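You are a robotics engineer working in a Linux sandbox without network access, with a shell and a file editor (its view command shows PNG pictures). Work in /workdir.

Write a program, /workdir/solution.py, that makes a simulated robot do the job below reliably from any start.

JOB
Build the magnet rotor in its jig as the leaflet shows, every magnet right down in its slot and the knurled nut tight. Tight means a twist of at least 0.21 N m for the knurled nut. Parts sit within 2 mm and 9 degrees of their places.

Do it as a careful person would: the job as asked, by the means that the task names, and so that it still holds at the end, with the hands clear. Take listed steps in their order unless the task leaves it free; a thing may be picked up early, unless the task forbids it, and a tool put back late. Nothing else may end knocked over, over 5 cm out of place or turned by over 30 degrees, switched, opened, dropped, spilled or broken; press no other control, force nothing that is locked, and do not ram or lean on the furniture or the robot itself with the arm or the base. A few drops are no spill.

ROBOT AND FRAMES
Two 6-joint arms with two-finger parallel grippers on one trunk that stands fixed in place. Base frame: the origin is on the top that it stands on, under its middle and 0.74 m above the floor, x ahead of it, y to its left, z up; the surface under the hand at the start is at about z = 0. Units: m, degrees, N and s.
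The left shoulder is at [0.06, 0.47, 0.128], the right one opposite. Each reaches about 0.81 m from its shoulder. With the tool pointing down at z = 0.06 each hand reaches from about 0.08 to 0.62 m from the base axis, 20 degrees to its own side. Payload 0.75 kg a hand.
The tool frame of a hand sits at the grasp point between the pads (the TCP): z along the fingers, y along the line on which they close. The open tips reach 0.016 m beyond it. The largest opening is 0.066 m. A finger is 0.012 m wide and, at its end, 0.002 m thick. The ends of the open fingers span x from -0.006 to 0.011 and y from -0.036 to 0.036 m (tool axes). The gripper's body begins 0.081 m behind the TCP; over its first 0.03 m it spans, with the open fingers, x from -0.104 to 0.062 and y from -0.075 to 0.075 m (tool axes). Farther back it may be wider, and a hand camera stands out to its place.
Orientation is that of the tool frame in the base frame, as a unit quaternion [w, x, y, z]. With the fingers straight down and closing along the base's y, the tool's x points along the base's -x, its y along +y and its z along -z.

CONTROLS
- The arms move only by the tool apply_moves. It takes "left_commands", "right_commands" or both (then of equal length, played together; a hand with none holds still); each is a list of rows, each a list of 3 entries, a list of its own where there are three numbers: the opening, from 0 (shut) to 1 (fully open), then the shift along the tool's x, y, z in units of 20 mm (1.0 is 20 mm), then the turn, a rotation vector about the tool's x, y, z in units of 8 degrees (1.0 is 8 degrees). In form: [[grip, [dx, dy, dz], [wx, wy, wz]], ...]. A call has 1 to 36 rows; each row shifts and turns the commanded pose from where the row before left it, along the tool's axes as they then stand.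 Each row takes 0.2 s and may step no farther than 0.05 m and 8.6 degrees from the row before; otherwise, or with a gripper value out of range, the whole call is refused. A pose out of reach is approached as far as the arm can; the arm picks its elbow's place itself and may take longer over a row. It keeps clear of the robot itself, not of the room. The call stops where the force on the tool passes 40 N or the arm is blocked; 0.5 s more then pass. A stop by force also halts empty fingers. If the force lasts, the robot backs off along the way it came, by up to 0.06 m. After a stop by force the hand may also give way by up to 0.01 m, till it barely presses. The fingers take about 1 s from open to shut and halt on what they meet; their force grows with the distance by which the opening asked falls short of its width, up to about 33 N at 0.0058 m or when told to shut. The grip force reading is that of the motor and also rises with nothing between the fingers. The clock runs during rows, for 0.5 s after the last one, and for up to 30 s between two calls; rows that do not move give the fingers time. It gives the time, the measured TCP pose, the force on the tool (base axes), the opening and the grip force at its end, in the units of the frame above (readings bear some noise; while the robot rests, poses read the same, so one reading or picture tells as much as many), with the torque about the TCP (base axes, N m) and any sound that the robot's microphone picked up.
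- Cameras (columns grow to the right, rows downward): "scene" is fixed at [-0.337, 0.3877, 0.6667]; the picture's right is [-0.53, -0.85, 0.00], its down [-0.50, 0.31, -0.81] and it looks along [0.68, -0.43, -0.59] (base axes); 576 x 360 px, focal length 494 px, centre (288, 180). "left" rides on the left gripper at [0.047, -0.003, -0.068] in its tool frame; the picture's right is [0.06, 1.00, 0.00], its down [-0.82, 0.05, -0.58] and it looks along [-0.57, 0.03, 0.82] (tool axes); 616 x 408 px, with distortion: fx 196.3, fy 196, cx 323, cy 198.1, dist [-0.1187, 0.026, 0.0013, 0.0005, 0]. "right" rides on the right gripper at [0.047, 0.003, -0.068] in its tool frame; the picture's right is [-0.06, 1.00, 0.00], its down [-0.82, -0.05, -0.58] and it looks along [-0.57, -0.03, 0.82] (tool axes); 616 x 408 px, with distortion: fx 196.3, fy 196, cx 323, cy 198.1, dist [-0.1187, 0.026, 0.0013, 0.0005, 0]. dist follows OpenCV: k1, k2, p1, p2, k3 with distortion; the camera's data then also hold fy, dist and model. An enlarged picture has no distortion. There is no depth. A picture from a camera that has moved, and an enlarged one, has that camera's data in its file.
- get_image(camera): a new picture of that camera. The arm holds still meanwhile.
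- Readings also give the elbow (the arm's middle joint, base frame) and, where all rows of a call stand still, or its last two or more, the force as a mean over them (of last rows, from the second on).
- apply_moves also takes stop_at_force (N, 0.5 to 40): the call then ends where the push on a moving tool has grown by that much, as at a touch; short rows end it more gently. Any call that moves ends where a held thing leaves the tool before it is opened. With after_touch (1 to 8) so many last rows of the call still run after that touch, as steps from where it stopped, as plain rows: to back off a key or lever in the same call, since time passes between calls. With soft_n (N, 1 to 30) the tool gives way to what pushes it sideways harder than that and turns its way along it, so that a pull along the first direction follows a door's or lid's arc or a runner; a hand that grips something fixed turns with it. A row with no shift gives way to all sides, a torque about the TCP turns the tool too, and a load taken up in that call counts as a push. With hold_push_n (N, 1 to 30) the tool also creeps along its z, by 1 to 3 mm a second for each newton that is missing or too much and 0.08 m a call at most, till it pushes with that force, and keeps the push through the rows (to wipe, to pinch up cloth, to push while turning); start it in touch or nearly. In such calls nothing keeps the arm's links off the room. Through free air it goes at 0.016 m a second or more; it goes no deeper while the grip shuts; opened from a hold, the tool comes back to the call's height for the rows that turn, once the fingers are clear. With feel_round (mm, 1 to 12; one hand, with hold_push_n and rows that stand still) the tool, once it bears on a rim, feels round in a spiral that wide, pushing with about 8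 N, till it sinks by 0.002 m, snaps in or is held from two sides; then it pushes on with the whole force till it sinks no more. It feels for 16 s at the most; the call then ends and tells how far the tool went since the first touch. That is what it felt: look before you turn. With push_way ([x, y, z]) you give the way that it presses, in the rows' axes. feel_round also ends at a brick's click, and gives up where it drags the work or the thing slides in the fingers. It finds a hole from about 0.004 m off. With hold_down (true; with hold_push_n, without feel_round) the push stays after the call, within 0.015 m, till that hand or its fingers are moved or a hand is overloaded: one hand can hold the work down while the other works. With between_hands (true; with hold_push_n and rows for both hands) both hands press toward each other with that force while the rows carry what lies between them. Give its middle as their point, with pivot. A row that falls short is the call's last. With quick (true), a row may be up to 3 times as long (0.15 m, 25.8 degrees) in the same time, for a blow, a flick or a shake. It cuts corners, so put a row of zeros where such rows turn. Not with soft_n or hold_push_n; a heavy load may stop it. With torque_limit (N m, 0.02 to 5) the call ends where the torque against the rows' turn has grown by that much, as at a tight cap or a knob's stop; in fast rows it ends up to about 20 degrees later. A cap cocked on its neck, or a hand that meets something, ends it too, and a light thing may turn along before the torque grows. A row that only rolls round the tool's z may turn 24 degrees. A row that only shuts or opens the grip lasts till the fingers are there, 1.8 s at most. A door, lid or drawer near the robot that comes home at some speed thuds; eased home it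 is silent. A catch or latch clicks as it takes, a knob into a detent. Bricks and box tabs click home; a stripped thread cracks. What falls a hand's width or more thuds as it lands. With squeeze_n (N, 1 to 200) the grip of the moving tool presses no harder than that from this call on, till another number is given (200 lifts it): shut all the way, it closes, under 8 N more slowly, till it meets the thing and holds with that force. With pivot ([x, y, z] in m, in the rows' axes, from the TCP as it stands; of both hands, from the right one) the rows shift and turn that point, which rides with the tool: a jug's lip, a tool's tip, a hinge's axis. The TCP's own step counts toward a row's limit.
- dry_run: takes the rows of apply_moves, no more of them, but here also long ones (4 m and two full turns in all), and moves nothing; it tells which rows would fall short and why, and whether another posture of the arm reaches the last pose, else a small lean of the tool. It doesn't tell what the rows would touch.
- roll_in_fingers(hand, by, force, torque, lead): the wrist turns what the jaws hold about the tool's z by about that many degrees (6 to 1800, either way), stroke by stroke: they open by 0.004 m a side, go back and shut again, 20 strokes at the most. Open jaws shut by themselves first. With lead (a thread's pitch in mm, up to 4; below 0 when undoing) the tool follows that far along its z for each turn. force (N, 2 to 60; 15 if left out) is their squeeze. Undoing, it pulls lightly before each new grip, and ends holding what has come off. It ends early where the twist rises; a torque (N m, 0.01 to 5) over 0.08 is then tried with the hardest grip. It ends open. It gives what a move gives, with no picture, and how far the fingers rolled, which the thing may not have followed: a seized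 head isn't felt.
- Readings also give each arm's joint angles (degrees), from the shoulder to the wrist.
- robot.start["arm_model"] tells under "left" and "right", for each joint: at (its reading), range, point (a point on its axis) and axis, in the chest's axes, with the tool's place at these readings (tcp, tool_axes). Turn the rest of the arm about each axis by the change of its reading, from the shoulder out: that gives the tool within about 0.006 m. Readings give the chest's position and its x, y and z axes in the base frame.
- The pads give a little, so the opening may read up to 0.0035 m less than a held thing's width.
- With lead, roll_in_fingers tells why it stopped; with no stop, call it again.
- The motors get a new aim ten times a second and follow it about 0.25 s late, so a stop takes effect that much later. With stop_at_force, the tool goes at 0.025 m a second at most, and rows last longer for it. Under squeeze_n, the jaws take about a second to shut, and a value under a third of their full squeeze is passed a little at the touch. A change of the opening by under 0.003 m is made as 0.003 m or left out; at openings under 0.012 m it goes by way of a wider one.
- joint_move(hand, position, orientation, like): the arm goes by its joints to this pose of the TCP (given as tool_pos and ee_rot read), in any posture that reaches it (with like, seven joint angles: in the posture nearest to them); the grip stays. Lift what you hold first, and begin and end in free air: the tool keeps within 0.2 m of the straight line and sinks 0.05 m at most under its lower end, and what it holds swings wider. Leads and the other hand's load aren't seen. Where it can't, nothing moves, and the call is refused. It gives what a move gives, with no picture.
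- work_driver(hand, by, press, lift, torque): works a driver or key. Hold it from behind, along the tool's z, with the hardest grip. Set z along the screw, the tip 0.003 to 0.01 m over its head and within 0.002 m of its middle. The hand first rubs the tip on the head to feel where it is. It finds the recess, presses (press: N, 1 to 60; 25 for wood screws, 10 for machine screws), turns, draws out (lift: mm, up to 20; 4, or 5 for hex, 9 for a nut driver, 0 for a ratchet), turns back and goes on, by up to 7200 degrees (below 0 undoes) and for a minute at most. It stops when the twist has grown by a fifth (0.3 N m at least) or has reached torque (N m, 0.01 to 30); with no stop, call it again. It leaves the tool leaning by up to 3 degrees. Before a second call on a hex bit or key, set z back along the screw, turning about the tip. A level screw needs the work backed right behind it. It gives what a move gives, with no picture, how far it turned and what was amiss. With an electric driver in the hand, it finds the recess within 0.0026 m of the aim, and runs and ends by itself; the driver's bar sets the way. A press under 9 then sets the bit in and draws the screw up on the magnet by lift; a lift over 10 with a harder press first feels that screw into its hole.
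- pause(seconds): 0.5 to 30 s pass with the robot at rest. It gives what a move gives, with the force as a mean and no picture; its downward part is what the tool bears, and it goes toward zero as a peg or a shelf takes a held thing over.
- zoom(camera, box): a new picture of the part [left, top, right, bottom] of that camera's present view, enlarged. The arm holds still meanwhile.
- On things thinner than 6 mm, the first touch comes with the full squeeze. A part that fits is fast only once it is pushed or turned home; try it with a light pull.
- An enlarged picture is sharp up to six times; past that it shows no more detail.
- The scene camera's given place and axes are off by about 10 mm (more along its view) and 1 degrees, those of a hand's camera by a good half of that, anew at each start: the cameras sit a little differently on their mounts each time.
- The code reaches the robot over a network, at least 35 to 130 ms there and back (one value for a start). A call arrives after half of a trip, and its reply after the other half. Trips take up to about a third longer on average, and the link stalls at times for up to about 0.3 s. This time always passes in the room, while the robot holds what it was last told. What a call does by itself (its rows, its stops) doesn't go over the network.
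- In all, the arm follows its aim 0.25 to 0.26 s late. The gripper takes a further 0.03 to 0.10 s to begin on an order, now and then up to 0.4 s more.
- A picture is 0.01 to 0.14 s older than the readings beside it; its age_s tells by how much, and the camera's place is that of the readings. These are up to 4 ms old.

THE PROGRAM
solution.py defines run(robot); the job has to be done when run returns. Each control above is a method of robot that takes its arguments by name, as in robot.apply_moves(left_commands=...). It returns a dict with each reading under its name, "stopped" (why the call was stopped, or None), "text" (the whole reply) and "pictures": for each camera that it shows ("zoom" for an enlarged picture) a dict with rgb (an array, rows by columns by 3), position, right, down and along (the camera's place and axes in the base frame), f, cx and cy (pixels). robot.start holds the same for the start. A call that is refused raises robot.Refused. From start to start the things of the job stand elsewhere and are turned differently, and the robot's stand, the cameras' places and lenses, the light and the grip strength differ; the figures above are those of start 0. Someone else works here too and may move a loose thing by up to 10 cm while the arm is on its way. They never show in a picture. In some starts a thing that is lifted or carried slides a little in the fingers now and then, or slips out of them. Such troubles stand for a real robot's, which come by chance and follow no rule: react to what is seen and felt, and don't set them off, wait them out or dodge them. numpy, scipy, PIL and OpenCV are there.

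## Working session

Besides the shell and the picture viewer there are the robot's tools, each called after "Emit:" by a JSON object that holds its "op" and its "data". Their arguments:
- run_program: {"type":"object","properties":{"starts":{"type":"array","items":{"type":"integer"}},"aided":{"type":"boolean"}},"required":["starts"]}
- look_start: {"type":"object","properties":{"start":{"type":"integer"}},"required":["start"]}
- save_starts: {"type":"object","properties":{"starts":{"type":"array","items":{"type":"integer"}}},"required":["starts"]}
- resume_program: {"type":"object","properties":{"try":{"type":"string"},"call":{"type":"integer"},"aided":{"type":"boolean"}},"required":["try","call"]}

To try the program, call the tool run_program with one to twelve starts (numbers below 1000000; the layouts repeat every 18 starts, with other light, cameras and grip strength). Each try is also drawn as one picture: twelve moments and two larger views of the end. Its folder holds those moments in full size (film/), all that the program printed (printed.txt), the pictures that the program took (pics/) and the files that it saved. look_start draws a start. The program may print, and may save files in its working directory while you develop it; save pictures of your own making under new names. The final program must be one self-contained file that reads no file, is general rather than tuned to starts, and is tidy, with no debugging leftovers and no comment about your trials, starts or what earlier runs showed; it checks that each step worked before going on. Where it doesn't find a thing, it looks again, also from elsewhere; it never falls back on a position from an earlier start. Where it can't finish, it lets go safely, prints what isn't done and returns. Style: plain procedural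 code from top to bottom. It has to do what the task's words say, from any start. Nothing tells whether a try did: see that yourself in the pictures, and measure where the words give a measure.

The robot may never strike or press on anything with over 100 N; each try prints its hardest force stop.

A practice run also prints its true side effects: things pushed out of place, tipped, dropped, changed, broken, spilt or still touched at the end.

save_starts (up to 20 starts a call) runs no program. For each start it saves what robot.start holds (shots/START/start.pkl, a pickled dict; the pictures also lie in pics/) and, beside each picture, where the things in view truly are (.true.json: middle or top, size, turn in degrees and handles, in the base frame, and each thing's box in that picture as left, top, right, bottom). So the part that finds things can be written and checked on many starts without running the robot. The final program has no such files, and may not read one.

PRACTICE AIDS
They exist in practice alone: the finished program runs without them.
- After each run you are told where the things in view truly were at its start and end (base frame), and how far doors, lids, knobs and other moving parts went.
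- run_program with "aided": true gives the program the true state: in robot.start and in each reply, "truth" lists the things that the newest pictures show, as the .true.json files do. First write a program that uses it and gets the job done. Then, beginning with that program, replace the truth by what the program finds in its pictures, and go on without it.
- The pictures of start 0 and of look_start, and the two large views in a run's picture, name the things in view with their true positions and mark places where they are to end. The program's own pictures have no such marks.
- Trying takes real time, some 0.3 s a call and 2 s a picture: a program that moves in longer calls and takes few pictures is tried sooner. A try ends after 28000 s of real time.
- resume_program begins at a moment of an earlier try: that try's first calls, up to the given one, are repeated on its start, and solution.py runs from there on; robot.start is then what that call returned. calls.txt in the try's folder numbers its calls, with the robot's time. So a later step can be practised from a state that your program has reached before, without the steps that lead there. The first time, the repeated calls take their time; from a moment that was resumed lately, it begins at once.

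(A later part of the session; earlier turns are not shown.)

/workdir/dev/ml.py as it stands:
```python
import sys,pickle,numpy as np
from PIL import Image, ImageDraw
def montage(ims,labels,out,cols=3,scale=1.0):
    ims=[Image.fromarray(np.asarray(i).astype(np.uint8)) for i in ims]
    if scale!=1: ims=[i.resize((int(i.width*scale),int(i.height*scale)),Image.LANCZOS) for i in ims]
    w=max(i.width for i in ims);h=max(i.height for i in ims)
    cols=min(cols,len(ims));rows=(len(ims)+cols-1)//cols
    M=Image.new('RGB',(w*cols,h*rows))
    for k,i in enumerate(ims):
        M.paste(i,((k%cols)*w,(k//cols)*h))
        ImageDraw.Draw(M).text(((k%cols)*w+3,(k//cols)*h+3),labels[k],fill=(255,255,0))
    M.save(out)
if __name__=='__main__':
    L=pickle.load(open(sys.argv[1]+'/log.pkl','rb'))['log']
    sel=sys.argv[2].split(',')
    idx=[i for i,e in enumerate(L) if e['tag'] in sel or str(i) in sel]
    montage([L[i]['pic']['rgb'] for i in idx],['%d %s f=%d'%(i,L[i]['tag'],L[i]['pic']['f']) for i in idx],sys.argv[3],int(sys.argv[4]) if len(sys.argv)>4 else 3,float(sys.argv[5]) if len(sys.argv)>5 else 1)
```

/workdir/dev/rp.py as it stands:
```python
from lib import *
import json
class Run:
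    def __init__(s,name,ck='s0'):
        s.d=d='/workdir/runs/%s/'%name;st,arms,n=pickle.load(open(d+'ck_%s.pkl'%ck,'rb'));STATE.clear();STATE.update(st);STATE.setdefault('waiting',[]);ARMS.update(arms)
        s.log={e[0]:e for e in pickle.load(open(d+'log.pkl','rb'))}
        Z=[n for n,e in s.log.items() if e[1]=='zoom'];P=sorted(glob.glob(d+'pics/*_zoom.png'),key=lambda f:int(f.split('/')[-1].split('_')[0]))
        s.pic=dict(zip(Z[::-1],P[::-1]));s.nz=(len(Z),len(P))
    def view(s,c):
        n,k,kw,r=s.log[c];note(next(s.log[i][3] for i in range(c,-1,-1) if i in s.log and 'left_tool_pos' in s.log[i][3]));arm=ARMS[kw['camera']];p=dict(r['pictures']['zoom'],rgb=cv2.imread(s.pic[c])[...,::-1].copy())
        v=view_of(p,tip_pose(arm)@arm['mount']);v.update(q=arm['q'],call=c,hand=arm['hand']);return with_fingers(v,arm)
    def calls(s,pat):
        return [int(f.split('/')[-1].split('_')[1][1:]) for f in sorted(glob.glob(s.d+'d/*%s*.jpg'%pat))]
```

```bash
cd /workdir/runs/053_start244; ls; awk '/===== the nut/,0' out.txt | cut -c1-260 | head -70; grep -v "^\[" printed.txt | tail -20 | cut -c1-300
```

```text
calls.txt
ck_m14_0.pkl
ck_m14_180.pkl
ck_m14_270.pkl
ck_m14_90.pkl
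ck_m22_0.pkl
ck_m22_180.pkl
ck_m22_270.pkl
ck_m22_90.pkl
ck_s0.pkl
ck_s1.pkl
ck_s2.pkl
ck_s3.pkl
ck_s4.pkl
ck_s5.pkl
ck_s6.pkl
d
film
film.png
log.pkl
out.txt
pics
printed.txt
solution.py
views1.pkl
[587 971s] ===== the nut cpu 118
[587 971s] candidates nut 0.88(261,124,4 t0) 0.50(337,-151,13 t40) 0.50(338,-109,15 t40) 0.49(508,-33,13 t40) 0.49(279,-107,11 t154)
[591 1003s] confirm nut [262.58 123.62   7.84] tilt 176 score 1.07 share 0.51
[591 1003s] turning place 12.546851950544003 [  0.00   0.00  60.00 150.00 220.00   0.00]
[591 1003s] plan nut left False cost 47.2 w 29.6 [-45.58  19.71 131.42 264.02 122.11   4.52] [ 28.71 -49.73  55.15 152.04 223.61  12.77]
Trying again: the fingers didn't get round the nut
     z 57.5
[605 1043s] on jig nut score 0.06 share 0.09 [ -1.59  -3.39   0.00   0.72  -0.42  56.82]
[609 1056s] confirm nut [262.45 123.48   9.24] tilt 180 score 1.01 share 0.63
[609 1056s] turning place 12.546851950544003 [  0.00   0.00  60.00 150.00 220.00   0.00]
[609 1056s] plan nut left False cost 54.0 w 29.6 [-51.72  13.85 142.09 264.12 122.52   4.21] [ 26.12 -45.23  56.00 151.64 222.85  12.65]
  [call 618 apply_moves stopped: stopped in row 4 (left hand): the force on the tool passed its limit at 53 N (the readings are from after the stop); the commanded pose is now the measured one]
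Trying again: the fingers didn't get round the nut
     z -1.0
[628 1093s] on jig nut score 0.06 share 0.11 [ -3.77   0.83  -0.01  -1.46  -2.08  -0.88]
[632 1104s] confirm nut [262.55 123.52   8.16] tilt 180 score 0.95 share 0.60
[632 1104s] turning place 12.546851950544003 [  0.00   0.00  60.00 150.00 220.00   0.00]
[632 1104s] plan nut left False cost 58.2 w 29.6 [-51.72  13.86 142.09 264.22 122.56   4.21] [ 26.12 -45.23  56.00 151.64 222.85  12.65]
  [call 641 apply_moves stopped: stopped in row 3 (left hand): the force on the tool passed its limit at 56 N (the readings are from after the stop); the commanded pose is now the measured one]
Trying again: the fingers didn't get round the nut
     z -1.0
[651 1141s] on jig nut score 0.06 share 0.12 [ -1.45   1.00   0.01  -1.51  -1.66  -1.19]
[655 1152s] confirm nut [262.45 123.35   7.48] tilt 180 score 0.97 share 0.61
[655 1152s] turning place 12.546851950544003 [  0.00   0.00  60.00 150.00 220.00   0.00]
[655 1152s] plan nut left False cost 59.3 w 29.6 [ -6.55 -49.71 -14.03 264.67 122.76   4.83] [-20.91  36.22  57.45 148.67 217.69  12.28]
Trying again: the nut isn't where it was
     z 32.0
[671 1193s] on jig nut score 0.01 share 0.06 [  1.62  -1.83   0.00  -0.06   0.93  31.64]
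[675 1202s] confirm nut [262.57 123.31   7.68] tilt 180 score 0.99 share 0.59
[675 1202s] turning place 12.546851950544003 [  0.00   0.00  60.00 150.00 220.00   0.00]
[675 1202s] plan nut left False cost 59.9 w 29.6 [ -6.54 -49.71 -14.03 264.79 122.71   4.83] [-20.91  36.22  57.45 148.66 217.69  12.28]
Trying again: the nut isn't where it was
     z 31.0
[691 1242s] on jig nut score 0.02 share 0.05 [  2.46  -0.92   0.01  -0.80   1.58  30.57]
[695 1251s] confirm nut [262.47 123.68   9.19] tilt 180 score 0.99 share 0.62
[695 1251s] turning place 12.546851950544003 [  0.00   0.00  60.00 150.00 220.00   0.00]
[695 1251s] plan nut left False cost 59.3 w 29.6 [ -6.54 -49.71 -14.03 264.69 123.08   4.83] [-20.91  36.22  57.45 148.66 217.69  12.28]
  [call 705 apply_moves stopped: stopped in row 4 (left hand): the force on the tool passed its limit at 50 N (the readings are from after the stop); the commanded pose is now the measured one]
Trying again: the fingers didn't get round the nut
     z 32.0
[715 1296s] on jig nut score 0.01 share 0.05 [ -0.29  -3.02  -0.00   0.42   0.57  31.92]
[719 1304s] confirm nut [261.81 123.92   8.93] tilt 180 score 1.00 share 0.63
Traceback (most recent call last):
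  File "solution.py", line 1776, in run
    step(*arguments);checkpoint('s%d'%i)
    ~~~~^^^^^^^^^^^^
  File "solution.py", line 1522, in stack
    raise Unfinished("the " + shape["name"] + " isn't in its place")
<run_path>.Unfinished: the nut isn't in its place

    raise Unfinished("the " + shape["name"] + " isn't in its place")
<run_path>.Unfinished: the nut isn't in its place
```

```bash
cd /workdir/dev; cat md.py; cat t39.py; cat rep.py
```

```text
import sys,glob,re,cv2
from ml import montage
d,sel=sys.argv[1:3];fs=sorted(glob.glob('/workdir/runs/%s/d/*.jpg'%d))
if re.match(r'^[\d,:-]+$',sel):
    idx=set()
    for p in sel.split(','):
        a=p.split(':');idx|=set(range(int(a[0]),int(a[-1])+1))
    fs=[f for f in fs if int(f.split('/')[-1].split('_')[0]) in idx]
else:fs=[f for f in fs if re.search(sel,f.split('/')[-1])]
n=len(fs);cols=int(sys.argv[3]) if len(sys.argv)>3 else 4;sc=float(sys.argv[4]) if len(sys.argv)>4 else .6
montage([cv2.imread(f)[...,::-1] for f in fs],['']*n,'/workdir/m1.png',cols,sc);print(n)
from rp import *
import sys
R=Run(sys.argv[1],sys.argv[2]);a,b=int(sys.argv[3]),int(sys.argv[4]);hand=sys.argv[5]
for n in range(a,b+1):
    _,k,kw,r=R.log[n]
    if 'left_tool_pos' in r:
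        note(r);arm=ARMS[hand];T=tip_pose(arm)
        print(n,k,len(kw.get(hand+'_commands',[])),six(T@DOWN),'q',np.degrees(arm['q']),'w%.1f'%arm['width'],r[hand+'_ft_force'],(r.get('stopped') or '')[:50])
    else: print(n,k,kw)
import sys,glob,re
for d in sorted(glob.glob('/workdir/runs/%s_start*'%sys.argv[1]),key=lambda d:int(d.split('start')[-1])):
    L=open(d+'/out.txt').read().split('\n');o=[];
    for l in L:
        if '=====' in l:o.append('|'+l.split('===== ')[1].split(' cpu')[0].replace('the ','').replace(' ','')[:6])
        elif 'peck ok' in l:o.append('.')
        elif ' felt ' in l:o.append('f')
        elif 'peck BLOCKED' in l:o.append('x')
        elif re.search('Trying again|While setting|may not be',l):o.append('<%s>'%l.split(': ')[1])
        elif 'MISSED' in l:o.append('m')
        elif 'stopped:' in l and 'torque grew' not in l and 'it sank and' not in l:o.append('<STOP %s>'%l.split()[1])
        elif re.search('Error|Unfinished|Refused|Not done',l):o.append('!!'+l[-70:])
        elif 'ALL DONE' in l:o.append(l)
        elif ' plan ' in l and 'False' in l:o.append('T')
    print(d.split('/')[-1],''.join(o))
```

```bash
cd /workdir/dev; python t39.py 053_start244 s6 591 644 left | cut -c1-200; python md.py 053_start244 "c(59|60|61)[0-9]_nut" 4 0.6
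```

```text
591 zoom {'camera': 'left', 'box': [280, 76, 348, 146]}
592 apply_moves 1 [  4.56  37.67 130.95 282.40 185.54 137.36] q [ 34.31  -2.12 113.11  32.31  69.52 159.47] w44.0 [3.9, -2.7, -1.0] 
593 apply_moves 36 [ -8.04 -16.13 -47.35 262.41 162.88 140.69] q [ 57.48  -8.12 115.03  -2.35  55.90  12.79] w44.0 [5.1, -6.8, 0.5] 
594 apply_moves 35 [-46.36  20.61 131.13 244.66 141.11 141.48] q [ 69.28 -16.73 132.14 -30.30  31.21 -129.26] w44.0 [1.8, -6.5, 0.1] 
595 apply_moves 8 [-45.70  19.83 131.16 243.09 140.84  38.46] q [ 69.70  -2.43 141.54 -72.70  16.11 -83.49] w44.0 [-0.8, 0.2, 4.0] 
596 zoom {'camera': 'left', 'box': [261, 87, 392, 216]}
597 apply_moves 1 [-45.56  20.25 131.08 242.34 140.77  37.86] q [ 69.61  -2.44 141.75 -73.60  15.66 -82.60] w56.0 [-1.7, -1.0, 1.1] 
598 apply_moves 5 [-45.70  20.30 130.81 242.54 139.39 135.52] q [ 69.62 -15.91 132.39 -30.57  30.67 -128.97] w56.0 [0.6, -1.1, -5.6] 
599 joint_move 0 [-45.68  20.35 131.02 242.44 140.12 137.42] q [ 69.60 -16.21 132.25 -30.20  31.09 -129.21] w56.0 [1.2, -2.8, -4.5] 
600 apply_moves 0 [-45.80  20.44 131.04 242.65 140.12 138.24] q [ 69.58 -16.31 132.22 -30.21  31.12 -129.19] w56.0 [1.0, -4.0, -3.6] 
601 joint_move 0 [-45.82  20.45 131.03 242.65 140.12 138.45] q [ 69.58 -16.33 132.21 -30.21  31.13 -129.20] w56.0 [0.3, -3.2, -3.7] 
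602 apply_moves 10 [ 34.43 -60.36 -165.77 230.51 122.56 196.09] q [ 66.68 -22.17 128.43  -9.70  28.88 -104.40] w56.0 [0.3, -1.8, -4.7] 
603 zoom {'camera': 'left', 'box': [280, 74, 356, 152]}
604 apply_moves 19 [ 17.83   7.15 134.26 309.03  50.02 228.58] q [ 53.76  40.59  25.61  14.62 122.13 -162.20] w56.0 [-9.3, 11.7, -6.7] 
605 zoom {'camera': 'left', 'box': [282, 74, 358, 153]}
606 apply_moves 27 [-31.98  -8.47 -87.64 301.85 171.15 133.95] q [ 34.96   3.41 106.55  31.96  70.41 -63.84] w56.0 [6.3, -4.2, -0.9] 
607 zoom {'camera': 'left', 'box': [288, 71, 359, 144]}
608 apply_moves 27 [ -4.35 -37.77 131.27 218.71  70.27 133.08] q [ 77.76  30.09  66.91 -19.68 105.56 -146.89] w56.0 [-2.4, 11.2, -2.3] 
609 zoom {'camera': 'left', 'box': [293, 72, 362, 144]}
610 apply_moves 1 [ -4.47 -37.94 130.96 219.15  69.48 133.30] q [ 77.82  30.31  66.57 -19.91 105.73 -147.18] w44.0 [0.7, 4.3, -0.7] 
611 apply_moves 13 [-51.69  14.44 142.39 237.23 137.50 136.52] q [ 77.66 -12.06 128.91 -43.82  42.73 -102.39] w44.0 [0.4, -8.1, -0.9] 
612 apply_moves 7 [-51.40  13.81 142.46 239.50 136.09  36.93] q [ 77.33   1.71 137.03 -68.12  30.27 -72.72] w44.0 [-0.5, 0.0, 3.5] 
613 zoom {'camera': 'left', 'box': [262, 87, 393, 217]}
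614 apply_moves 4 [-51.36  14.01 142.52 249.54 129.03  20.14] q [ 75.58   5.94 136.00 -74.30  28.07 -67.09] w44.0 [-2.4, 4.6, 1.9] 
615 zoom {'camera': 'left', 'box': [285, 122, 367, 204]}
616 apply_moves 4 [-51.32  13.90 142.33 256.73 126.81  11.86] q [ 74.27   7.96 135.48 -77.72  26.93 -64.59] w44.0 [-2.4, 4.7, 3.2] 
617 apply_moves 4 [-51.98  14.49 141.89 259.39 121.95   9.45] q [ 74.09   9.11 134.94 -80.58  26.67 -62.00] w41.9 [-15.5, 21.1, 20.6] 
618 apply_moves 5 [-52.29  14.59 141.85 259.53 122.23   9.40] q [ 74.15   9.13 135.11 -81.38  26.79 -61.10] w42.3 [-5.1, 7.7, 8.2] stopped in row 4 (left hand): the force on the too
619 apply_moves 6 [-51.26  13.36 142.02 240.32 136.57  32.36] q [ 77.15   2.49 137.22 -69.48  29.89 -71.79] w44.0 [2.7, -5.9, -4.5] 
620 apply_moves 1 [-51.19  13.37 142.24 240.13 136.80  32.15] q [ 77.17   2.49 137.22 -69.28  29.92 -71.76] w56.0 [1.0, 0.3, -0.4] 
621 apply_moves 6 [-50.84  12.94 142.38 239.41 138.61 133.49] q [ 77.15 -11.41 128.45 -42.90  43.20 -104.01] w56.0 [0.6, -1.8, -5.5] 
622 joint_move 0 [-51.29  13.31 142.44 240.05 137.37 136.98] q [ 77.19 -11.58 128.07 -42.98  43.44 -103.92] w56.0 [1.0, -3.4, -2.8] 
623 apply_moves 0 [-51.40  13.44 142.48 240.16 137.26 137.42] q [ 77.19 -11.63 128.07 -43.07  43.41 -103.78] w56.0 [0.4, -3.8, -2.0] 
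624 joint_move 0 [-51.42  13.46 142.47 240.35 136.97 137.52] q [ 77.17 -11.59 128.02 -43.08  43.38 -103.79] w56.0 [1.2, -4.2, -2.1] 
625 apply_moves 9 [-34.87  59.73 165.63 230.20 122.46 195.79] q [ 66.85 -22.10 128.35 -10.09  29.10 -104.81] w56.0 [2.0, -8.5, 1.5] 
626 zoom {'camera': 'left', 'box': [280, 73, 356, 152]}
627 apply_moves 19 [ 17.71   6.99 134.01 307.63  51.57 228.55] q [ 53.85  39.28  28.05  14.27 121.06 -162.79] w56.0 [-9.8, 12.1, -7.4] 
628 zoom {'camera': 'left', 'box': [282, 72, 359, 152]}
629 apply_moves 22 [  7.28 -56.87 -126.37 214.80 192.05 138.30] q [ 62.25 -32.41 147.08  -4.32  20.02 -67.30] w56.0 [2.2, -5.8, 0.8] 
630 zoom {'camera': 'left', 'box': [265, 64, 331, 135]}
631 apply_moves 25 [ -4.53 -37.99 131.28 219.25  68.83 132.69] q [ 77.81  30.50  66.36 -19.88 105.77 -146.86] w56.0 [-1.7, 11.1, -2.8] 
632 zoom {'camera': 'left', 'box': [295, 71, 364, 142]}
633 apply_moves 1 [ -4.58 -38.09 130.87 218.97  67.72 132.30] q [ 77.94  30.76  66.05 -20.03 105.88 -147.17] w44.0 [-1.9, 3.6, 1.5] 
634 apply_moves 13 [-51.47  13.96 142.31 239.85 136.66 136.05] q [ 77.16 -11.62 128.45 -43.44  42.70 -103.34] w44.0 [0.4, -8.5, 0.6] 
635 apply_moves 7 [-51.53  14.17 142.43 238.72 137.33  38.50] q [ 77.40   1.17 137.43 -68.29  30.22 -72.47] w44.0 [-0.3, -0.7, 4.1] 
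636 zoom {'camera': 'left', 'box': [264, 87, 393, 215]}
637 apply_moves 4 [-51.43  14.11 142.47 251.58 129.41  20.66] q [ 75.15   5.85 136.03 -74.58  27.81 -67.19] w44.0 [-1.2, 5.6, 2.6] 
638 zoom {'camera': 'left', 'box': [287, 126, 370, 208]}
639 apply_moves 4 [-51.62  13.70 142.41 258.11 126.56  11.88] q [ 74.21   8.15 135.30 -77.86  27.17 -64.45] w44.0 [-4.4, 5.3, 2.8] 
640 apply_moves 4 [-51.76  14.07 142.12 259.80 122.75   9.59] q [ 74.01   9.05 134.78 -79.38  26.81 -63.20] w42.1 [-13.7, 24.0, 17.9] 
641 apply_moves 5 [-52.09  14.38 141.91 259.92 122.86   9.57] q [ 74.02   9.03 135.06 -80.72  26.74 -61.91] w42.5 [-3.0, 6.8, 6.7] stopped in row 3 (left hand): the force on the too
642 apply_moves 6 [-51.42  13.83 141.93 240.62 134.59  32.91] q [ 77.12   2.60 137.06 -69.98  29.67 -71.30] w44.0 [2.8, -6.0, -4.7] 
643 apply_moves 1 [-51.37  13.79 141.93 240.40 134.80  32.80] q [ 77.14   2.58 137.09 -69.90  29.69 -71.38] w56.0 [-0.3, 0.9, 0.6] 
644 apply_moves 6 [-51.02  13.30 142.12 240.21 135.92 132.53] q [ 77.08 -10.97 128.34 -43.35  42.60 -103.68] w56.0 [1.5, -1.1, -5.8] 
9
```

View /workdir/m1.png

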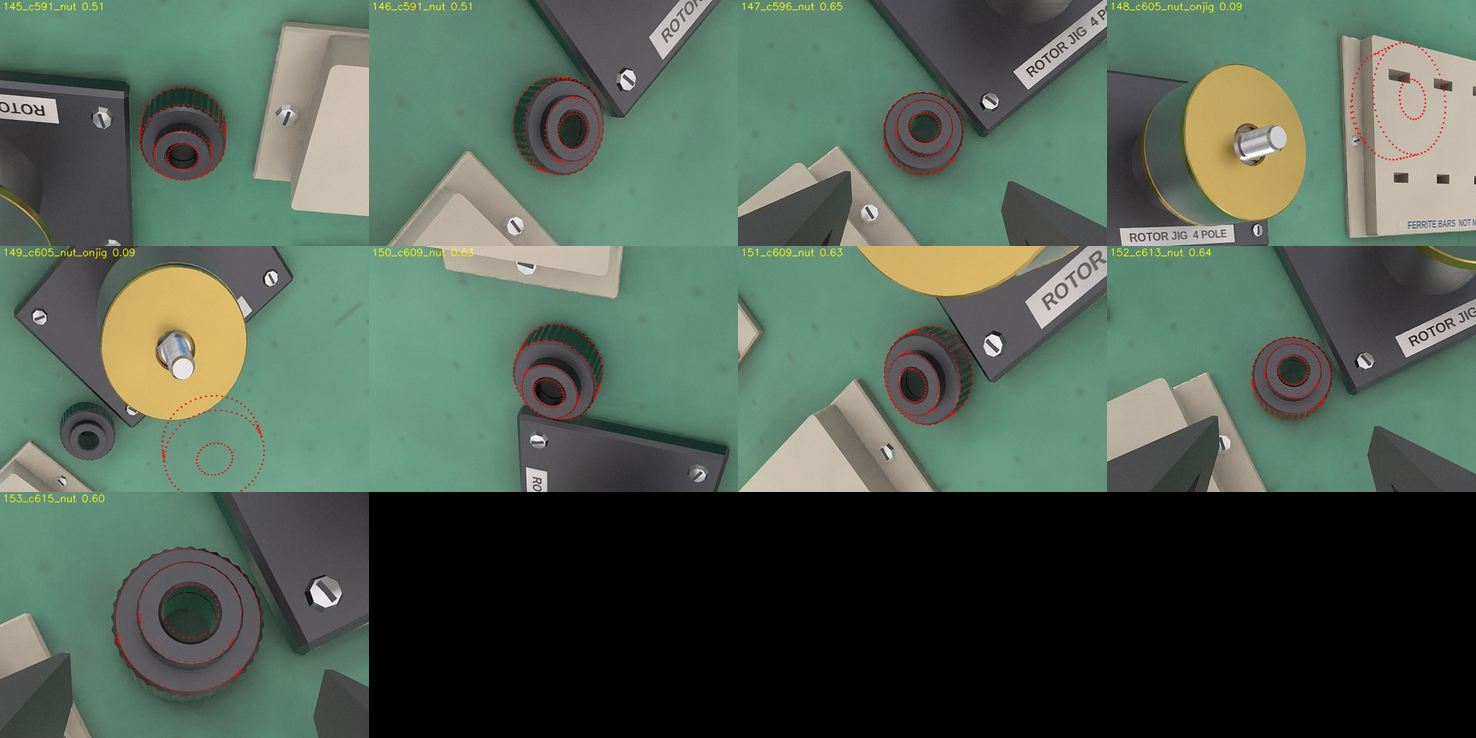

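```bash
cd /workdir/dev; cat st2.py; python st2.py 052 053; for r in 053_start243 053_start248 053_start246; do echo $r; awk '/===== the shaft/,/===== the lower/' /workdir/runs/$r/out.txt | cut -c1-220 | head -60; done
```

```text
import glob,re,sys,numpy as np
from scipy.spatial.transform import Rotation as Ro
for d in sorted(sum((glob.glob('/workdir/runs/%s_start*'%a) for a in sys.argv[1:]),[])):
    k=None;o=''
    for l in open(d+'/out.txt'):
        m=re.search(r'plan shaft (\w+) True cost ([\d.]+) w [\d.]+ \[(.*?)\] \[(.*?)\]',l)
        if m:
            v=np.array(re.findall(r'-?\d+\.\d+',m[4]),float);R=Ro.from_rotvec(np.radians(v[:3])).as_matrix()
            o+=' | %s lean %.0f to %.0f: '%(m[1],np.degrees(np.arccos(R[2,2])),np.degrees(np.arctan2(R[1,2],R[0,2])));k=1
        elif 'CHECKPOINT s1' in l:break
        elif k and 'aim' in l:o+=re.search(r'aim (\S+) 18',l)[1]+'/'+re.search(r' 18:(\S+)',l)[1]
        elif k and 'peck BLOCKED' in l:o+='x '
        elif k and 'peck ok' in l:o+=' OK'
    print(d[-12:],o)
052_start220  | left lean 10 to 90: -1.1,-0.9/0.0,-0.3,1.4 OK
052_start234  | left lean 15 to 91: 0.1,0.3/0.4,-0.5,1.4 OK
052_start236  | left lean 0 to 0: 0.1,-0.3/-0.2,0.2,-0.8 OK
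052_start239  | left lean 15 to 89: -0.4,0.1/0.3,-0.2,0.5 OK
052_start241  | left lean 20 to 90: -0.3,0.2/0.1,-0.4,1.5 OK
052_start242  | left lean 15 to 90: -0.1,0.3/-0.0,-0.0,-0.6 OK
053_start239  | left lean 5 to -91: -0.0,-0.0/-0.1,0.2,0.3 OK
053_start243  | left lean 45 to 90: 0.1,0.2/0.7,-1.5,2.8x -0.2,0.1/0.4,-0.3,2.3x 0.1,0.2/0.9,-0.8,1.9x -1.4,1.1/0.9,-1.3,2.8x 0.2,-0.4/0.7,-0.1,1.9x 0.1,0.4/0.1,0.8,0.6x 1.8,-1.7/1.8,-1.7,27.5x 1.1,0.8/1.1,0.8,22.2x  | left lean 0 to 0: 0.0,0.3/0.3,-0.2,1.8 OK
053_start244  | right lean 25 to -90: -0.1,-0.5/0.1,0.4,2.3 OK
053_start245  | left lean 0 to 0: -0.3,-0.0/0.3,-0.7,1.9 OK
053_start246 
053_start247  | left lean 0 to 0: -0.0,-0.2/-0.1,-0.4,1.5 OK
053_start248  | left lean 25 to 90: 1.0,0.2/0.5,0.4,1.1x -0.1,-0.2/0.0,-0.7,1.8x 0.1,0.2/-0.2,0.5,0.9x -0.2,-0.5/0.2,-0.6,1.3 OK
053_start249  | left lean 0 to 0: 0.2,-0.5/-0.2,-0.5,-1.0 OK
053_start250  | left lean 5 to 90: 0.3,0.1/0.0,-0.3,-1.5 OK
053_start251  | left lean 0 to -0: 0.1,-1.1/0.1,0.2,-0.4 OK
053_start243
[101 180s] ===== the shaft cpu 10
[101 180s] candidates shaft 0.62(117,-35,39 t0) 0.41(245,412,42 t0) 0.39(260,440,40 t0) 0.38(206,134,39 t0) 0.38(206,133,39 t0)
[106 205s] confirm shaft [118.16 -36.78  42.42] tilt 0 score 0.95 share 0.83
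[106 205s] plan shaft left True cost 5.1 w 10.7 [-59.44 -13.79 -143.42 116.25 -37.71  35.88] [-35.01 -35.27 -84.53 277.12  47.20  43.88]
[118 229s] shut [  0.08  -0.98   0.98] w 9.9
[119 231s] post [-128.05 -46.61 -81.58 137.89 -65.08 207.25]
     socket 0.99 -0.2,0.0,-0.6,0.2 socket 0.97 -0.1,-0.2,-0.8,1.4 0.49/0.46
[126 243s] in hand shaft 0.82 [ -0.63   0.03   0.10   0.62  -0.15  -0.71]
     aim 0.6,-1.5 aim 0.9,0.6 aim 0.1,0.2 18:0.7,-1.5,2.8 12:1.1,-2.9,7.9
[137 257s] peck BLOCKED
     socket 0.99 -0.3,-0.1,-0.7,0.0 socket 0.97 -0.1,0.1,-0.9,1.5 0.58/0.56
[141 260s] in hand shaft 0.80 [ -0.25   0.01   0.05   0.11   0.06   0.01]
     aim -0.2,0.1 18:0.4,-0.3,2.3 12:1.2,-2.5,8.0
[146 267s] peck BLOCKED
     socket 0.99 -0.3,-0.1,-0.8,0.2 socket 0.99 -0.1,0.0,-0.9,1.4 0.53/0.50
[150 269s] in hand shaft 0.81 [  0.66   3.85  -0.09   0.29  -0.11  -0.25]
     aim 0.1,-1.2 aim 0.8,-1.0 aim 0.1,0.2 18:0.9,-0.8,1.9 12:1.7,-2.6,7.5
[161 284s] peck BLOCKED
     socket 0.97 -0.2,-0.0,-0.8,0.1 socket 0.98 -0.1,-0.2,-0.5,1.6 0.57/0.55
[165 286s] in hand shaft 0.80 [ -0.27   0.10   0.05   0.02  -0.02   0.08]
     aim 0.1,-1.0 aim 0.1,-0.8 aim -0.8,0.9 aim -1.4,1.1 18:0.9,-1.3,2.8 12:1.2,-2.7,7.9
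[179 304s] peck BLOCKED
     socket 0.96 -0.4,-0.1,-1.0,0.2 socket 0.97 -0.1,-0.2,-0.6,1.4 0.55/0.52
[183 306s] in hand shaft 0.77 [  0.38   3.66  -0.07   0.35  -0.02  -0.34]
     aim -1.6,-0.1 aim -0.7,0.2 aim -0.6,0.9 aim 0.2,-0.4 18:0.7,-0.1,1.9 12:1.0,-1.5,7.4
[197 324s] peck BLOCKED
     socket 0.96 -0.4,-0.2,-0.8,0.1 socket 0.97 -0.1,-0.3,-0.5,1.4 0.54/0.52
[201 326s] in hand shaft 0.80 [ -0.02   2.29  -0.00   0.36   0.11  -0.17]
     aim 1.1,0.3 aim -0.8,0.3 aim 0.1,0.4 18:0.1,0.8,0.6 12:1.1,-1.4,6.0
[212 341s] peck BLOCKED
     socket 0.98 -0.4,-0.0,-0.7,0.1 socket 0.99 -0.0,-0.1,-0.6,1.3 0.53/0.51
[216 343s] in hand shaft 0.78 [  0.06   3.27  -0.04   0.27   0.00  -0.19]
     aim 1.8,-1.7 aim 1.8,-1.7 aim 1.8,-1.7 aim 1.8,-1.7 18:1.8,-1.7,27.5
[216 343s] peck BLOCKED
     socket 0.97 -0.4,0.2,-0.7,0.3 socket 0.98 -0.1,-0.0,-0.6,1.2 0.54/0.52
[220 346s] in hand shaft 0.79 [ -0.11   0.10  -0.02  -0.09   0.07   0.06]
     aim 1.1,0.8 aim 1.1,0.8 aim 1.1,0.8 aim 1.1,0.8 18:1.1,0.8,22.2
[220 346s] peck BLOCKED
Trying again: the shaft didn't go on
[221 348s] turning place 14.48932969653767 [  0.00   0.00  60.00 150.00 220.00   0.00]
     0.44/0.50
[226 368s] in hand shaft 0.84 [  0.43  14.01  -0.04   1.12  -0.09  -0.32]
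     2:-2.6,0.2,-1.1 -2:-2.4,-0.1,1.9 -4:-1.8,0.1,4.2 z 3.5
[243 399s] on jig shaft score 0.01 share 0.06 [ -2.87  -1.54 123.81   0.35  -0.07   3.39]
[247 408s] confirm shaft [126.10 227.70  15.90] tilt 94 score 0.34 share 0.26
[253 421s] candidates shaft 0.60(93,239,14 t80) 0.60(90,237,11 t80) 0.54(248,43,11 t80) 0.52(246,44,11 t80) 0.49(100,236,17 t80)
[257 456s] confirm shaft [ 93.57 241.85   8.84] tilt 98 score 0.65 share 0.56
[257 456s] turning place 12.80490678408094 [  0.00   0.00  60.00 150.00 250.00   0.00]
[257 456s] plan shaft left False cost 19.5 w 13.8 [-14.01 -46.60 -17.17  99.31 239.51   9.15] [-26.12  45.23  56.00 148.85 248.01  36.07]
Trying again: the fingers didn't get round the shaft
     z 4.0
[275 497s] on jig shaft score 0.03 share 0.09 [ -3.97  -0.56 131.64   2.38  -1.76   3.67]
[279 508s] confirm shaft [ 93.82 242.02   8.96] tilt 98 score 0.65 share 0.61
[279 508s] turning place 12.80490678408094 [  0.00   0.00  60.00 150.00 250.00   0.00]
[279 508s] plan shaft left False cost 35.2 w 13.8 [ 11.65   9.10 158.10  97.06 240.43   8.01] [  7.85 -13.60  59.64 148.39 247.21   8.01]
[290 532s] shut [ -0.00  -0.16   0.64] w 12.6
     0.75/0.70
[296 548s] in hand shaft 0.64 [ -0.29   0.11  -0.16  -0.25  -0.06   1.44]
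     2:-0.2,-0.6,0.3 -2:-0.1,-0.3,0.9 -4:0.1,-0.1,2.8
[308 568s] confirm shaft [152.35 248.97  10.45] tilt 96 score 0.68 share 0.60
053_start248
[99 167s] ===== the shaft cpu 11
[99 167s] candidates shaft 0.93(370,128,43 t0) 0.40(196,463,42 t0) 0.36(163,116,39 t0) 0.36(506,278,43 t0) 0.35(283,-153,39 t0)
[103 188s] confirm shaft [371.19 128.72  40.13] tilt 0 score 0.89 share 0.81
[103 188s] plan shaft left True cost 1.9 w 10.7 [ -8.01 -24.11 -36.09 372.20 127.96  35.28] [-19.62 -19.60 -88.51 288.08  48.52  43.28]
[114 206s] shut [  0.35  -0.33  -0.44] w 9.9
[115 208s] post [-128.05 -46.61 -81.58 147.34 -65.08 198.59]
     socket 0.98 0.1,-0.4,-0.2,0.4 socket 0.99 -0.0,-0.0,-0.3,0.7 0.48/0.46
[122 220s] in hand shaft 0.70 [ -0.35   1.89   0.00  -0.49   0.08  -0.50]
     aim 0.6,0.7 aim 0.8,0.5 aim 0.8,0.7 aim 1.0,0.2 18:0.5,0.4,1.1 12:0.6,-0.7,6.6
[136 238s] peck BLOCKED
     socket 0.98 0.1,-0.6,-0.1,0.2 socket 0.97 -0.1,0.2,-0.5,0.7 0.55/0.53
[140 241s] in hand shaft 0.80 [  0.04   0.56  -0.01   0.54  -0.14  -0.36]
     aim -0.1,-0.2 18:0.0,-0.7,1.8 12:0.4,-2.0,7.0
[145 249s] peck BLOCKED
     socket 0.98 0.1,-0.7,0.3,0.2 socket 0.96 -0.0,0.0,-0.7,0.7 0.55/0.52
[149 251s] in hand shaft 0.80 [  0.12   2.69  -0.03   0.29   0.00  -0.19]
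     aim 0.1,0.2 18:-0.2,0.5,0.9 12:-0.1,-0.9,6.2
[154 259s] peck BLOCKED
     socket 1.00 0.1,-0.5,-0.1,0.2 socket 0.97 0.1,0.1,-0.6,0.8 0.58/0.55
[158 262s] in hand shaft 0.75 [ -0.02   2.42  -0.03   0.44   0.06  -0.16]
     aim 0.2,-0.9 aim -0.2,-0.5 18:0.2,-0.6,1.3 12:0.2,-0.9,0.9 7:-0.1,-0.7,0.9 2:-0.1,-0.5,0.4 -2:-0.0,-0.6,2.2
[169 277s] peck ok
     z -1.0
[177 295s] on jig shaft score 0.60 share 0.87 [ -0.28   0.00   2.26  -0.21   0.17  -0.47]
CHECKPOINT s1 call 177 t 294.8
[177 295s] ===== the lower plate cpu 29
053_start246
[99 162s] ===== the shaft cpu 11
[99 162s] candidates shaft 0.74(144,363,40 t0) 0.43(537,283,45 t0) 0.38(466,-67,45 t0) 0.35(336,6,39 t0) 0.34(370,19,40 t0)
[103 181s] confirm shaft [144.17 363.34  43.91] tilt 0 score 0.74 share 0.83
[103 181s] turning place 32.84082544302606 [  0.00   0.00 120.00 390.00 460.00   0.00]
[103 181s] plan shaft left False cost 11.3 w 13.8 [ 11.85  23.10 -53.39 143.43 364.37  35.28] [-26.11  15.07 117.76 390.63 458.90  35.28]
[114 207s] shut [ -0.09  -0.97   0.14] w 12.7
     0.62/0.62
[119 219s] in hand shaft 0.84 [ -0.41   0.33  -0.03  -0.16  -0.03  -0.76]
     2:0.1,0.9,-0.7 -2:0.6,0.8,2.7 -4:1.7,-0.2,4.9
[131 239s] confirm shaft [411.56 443.96  30.62] tilt 61 score 0.40 share 0.41
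[137 254s] candidates shaft 0.50(456,428,10 t95) 0.44(452,429,18 t95) 0.38(160,487,19 t64) 0.38(479,275,7 t95) 0.37(478,276,10 t95)
[141 284s] confirm shaft [457.23 430.28   8.97] tilt 97 score 0.71 share 0.85
[141 284s] turning place 32.84082544302606 [  0.00   0.00 120.00 390.00 460.00   0.00]
[141 284s] plan shaft left False cost 36.2 w 13.8 [-29.44  15.83 152.92 454.60 431.24   7.23] [-31.29  18.07 116.78 388.75 462.17   8.31]
[152 310s] shut [  0.94   0.30  -0.29] w 14.4
Trying again: the fingers missed the shaft
     z 2.5
[161 324s] on jig shaft score 0.08 share 0.12 [  2.55  -1.20  77.21  -1.66   3.66   2.26]
[165 336s] confirm shaft [453.33 430.40  11.90] tilt 97 score 0.71 share 0.76
[165 336s] turning place 32.84082544302606 [  0.00   0.00 120.00 390.00 460.00   0.00]
[165 336s] plan shaft left False cost 40.2 w 13.8 [-22.74  11.81 156.62 450.42 431.37   7.70] [-26.11  15.07 117.76 388.63 462.37   8.19]
[177 369s] shut [ -0.10   0.53  -0.16] w 12.9
     0.72/0.71
[182 378s] in hand shaft 0.73 [ -0.12   1.65   0.04  -3.33  -0.10   0.22]
     2:-1.4,0.5,-0.6 -2:0.7,0.1,1.6 -4:2.1,-0.5,4.1
[194 398s] confirm shaft [391.52 459.49  10.73] tilt 96 score 0.74 share 0.70
[194 398s] turning place 32.84082544302606 [  0.00   0.00 120.00 390.00 460.00   0.00]
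[194 398s] plan shaft left False cost 25.4 w 10.7 [ 47.00 -29.80 114.74 388.38 464.77   7.62] [-51.78  29.89 111.03 391.15 458.01  36.07]
[205 427s] shut [  1.43   1.36   1.17] w 12.6
Trying again: the fingers missed the shaft
     z 52.5
[214 442s] on jig shaft score 0.07 share 0.14 [  0.03  -0.14  30.91   0.92   0.47  52.23]
[218 452s] confirm shaft [389.28 459.24  10.96] tilt 96 score 0.73 share 0.66
[218 452s] turning place 32.84082544302606 [  0.00   0.00 120.00 390.00 460.00   0.00]
[218 452s] plan shaft left False cost 28.8 w 10.7 [ 44.35 -34.15 115.06 386.36 464.64   7.69] [-51.78  29.89 111.03 391.15 458.01  36.07]
[229 483s] shut [  0.58   0.91   0.05] w 12.8
Trying again: the fingers missed the shaft
     z 2.5
[238 498s] on jig shaft score 0.08 share 0.13 [  1.88   0.44 160.75  -1.99   0.49   3.18]
[242 508s] confirm shaft [387.96 460.01  11.03] tilt 97 score 0.73 share 0.54
[242 508s] turning place 32.84082544302606 [  0.00   0.00 120.00 390.00 460.00   0.00]
[242 508s] plan shaft left False cost 38.1 w 10.7 [-31.12 -13.15 112.16 387.30 463.15   7.78] [-26.11  15.07 117.76 388.63 462.37   8.19]
[253 536s] shut [  0.54  -0.69  -2.28] w 12.8
Trying again: the fingers missed the shaft
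     z 4.5
[262 554s] on jig shaft score 0.11 share 0.23 [  0.13  -0.05 153.11  -1.96   1.65   4.69]
[266 562s] confirm shaft [392.21 459.73   9.82] tilt 94 score 0.69 share 0.62
[266 562s] turning place 32.84082544302606 [  0.00   0.00 120.00 390.00 460.00   0.00]
[266 562s] plan shaft left False cost 31.6 w 10.7 [ 40.41 -35.53 114.41 389.58 465.22   8.05] [-51.78  29.89 111.03 391.15 458.01  36.07]
[277 588s] shut [ -0.12  -0.56   0.19] w 12.6
Trying again: the fingers missed the shaft
     z 5.5
[286 603s] on jig shaft score 0.07 share 0.14 [  0.61   0.57  74.29  -1.41   1.30   6.04]
[290 613s] confirm shaft [392.60 461.96  10.87] tilt 97 score 0.70 share 0.66
[290 613s] turning place 32.84082544302606 [  0.00   0.00 120.00 390.00 460.00   0.00]
[290 613s] plan shaft left False cost 39.3 w 13.8 [-30.78  26.95 120.45 391.12 463.80   7.87] [-41.59  24.01 114.27 388.96 461.79   8.61]
[301 640s] shut [ -0.58   1.18   0.65] w 18.7
Trying again: the fingers missed the shaft
     z 5.0
[310 656s] on jig shaft score 0.10 share 0.23 [ -0.18   0.89  56.26  -1.48  -0.25   5.40]
```

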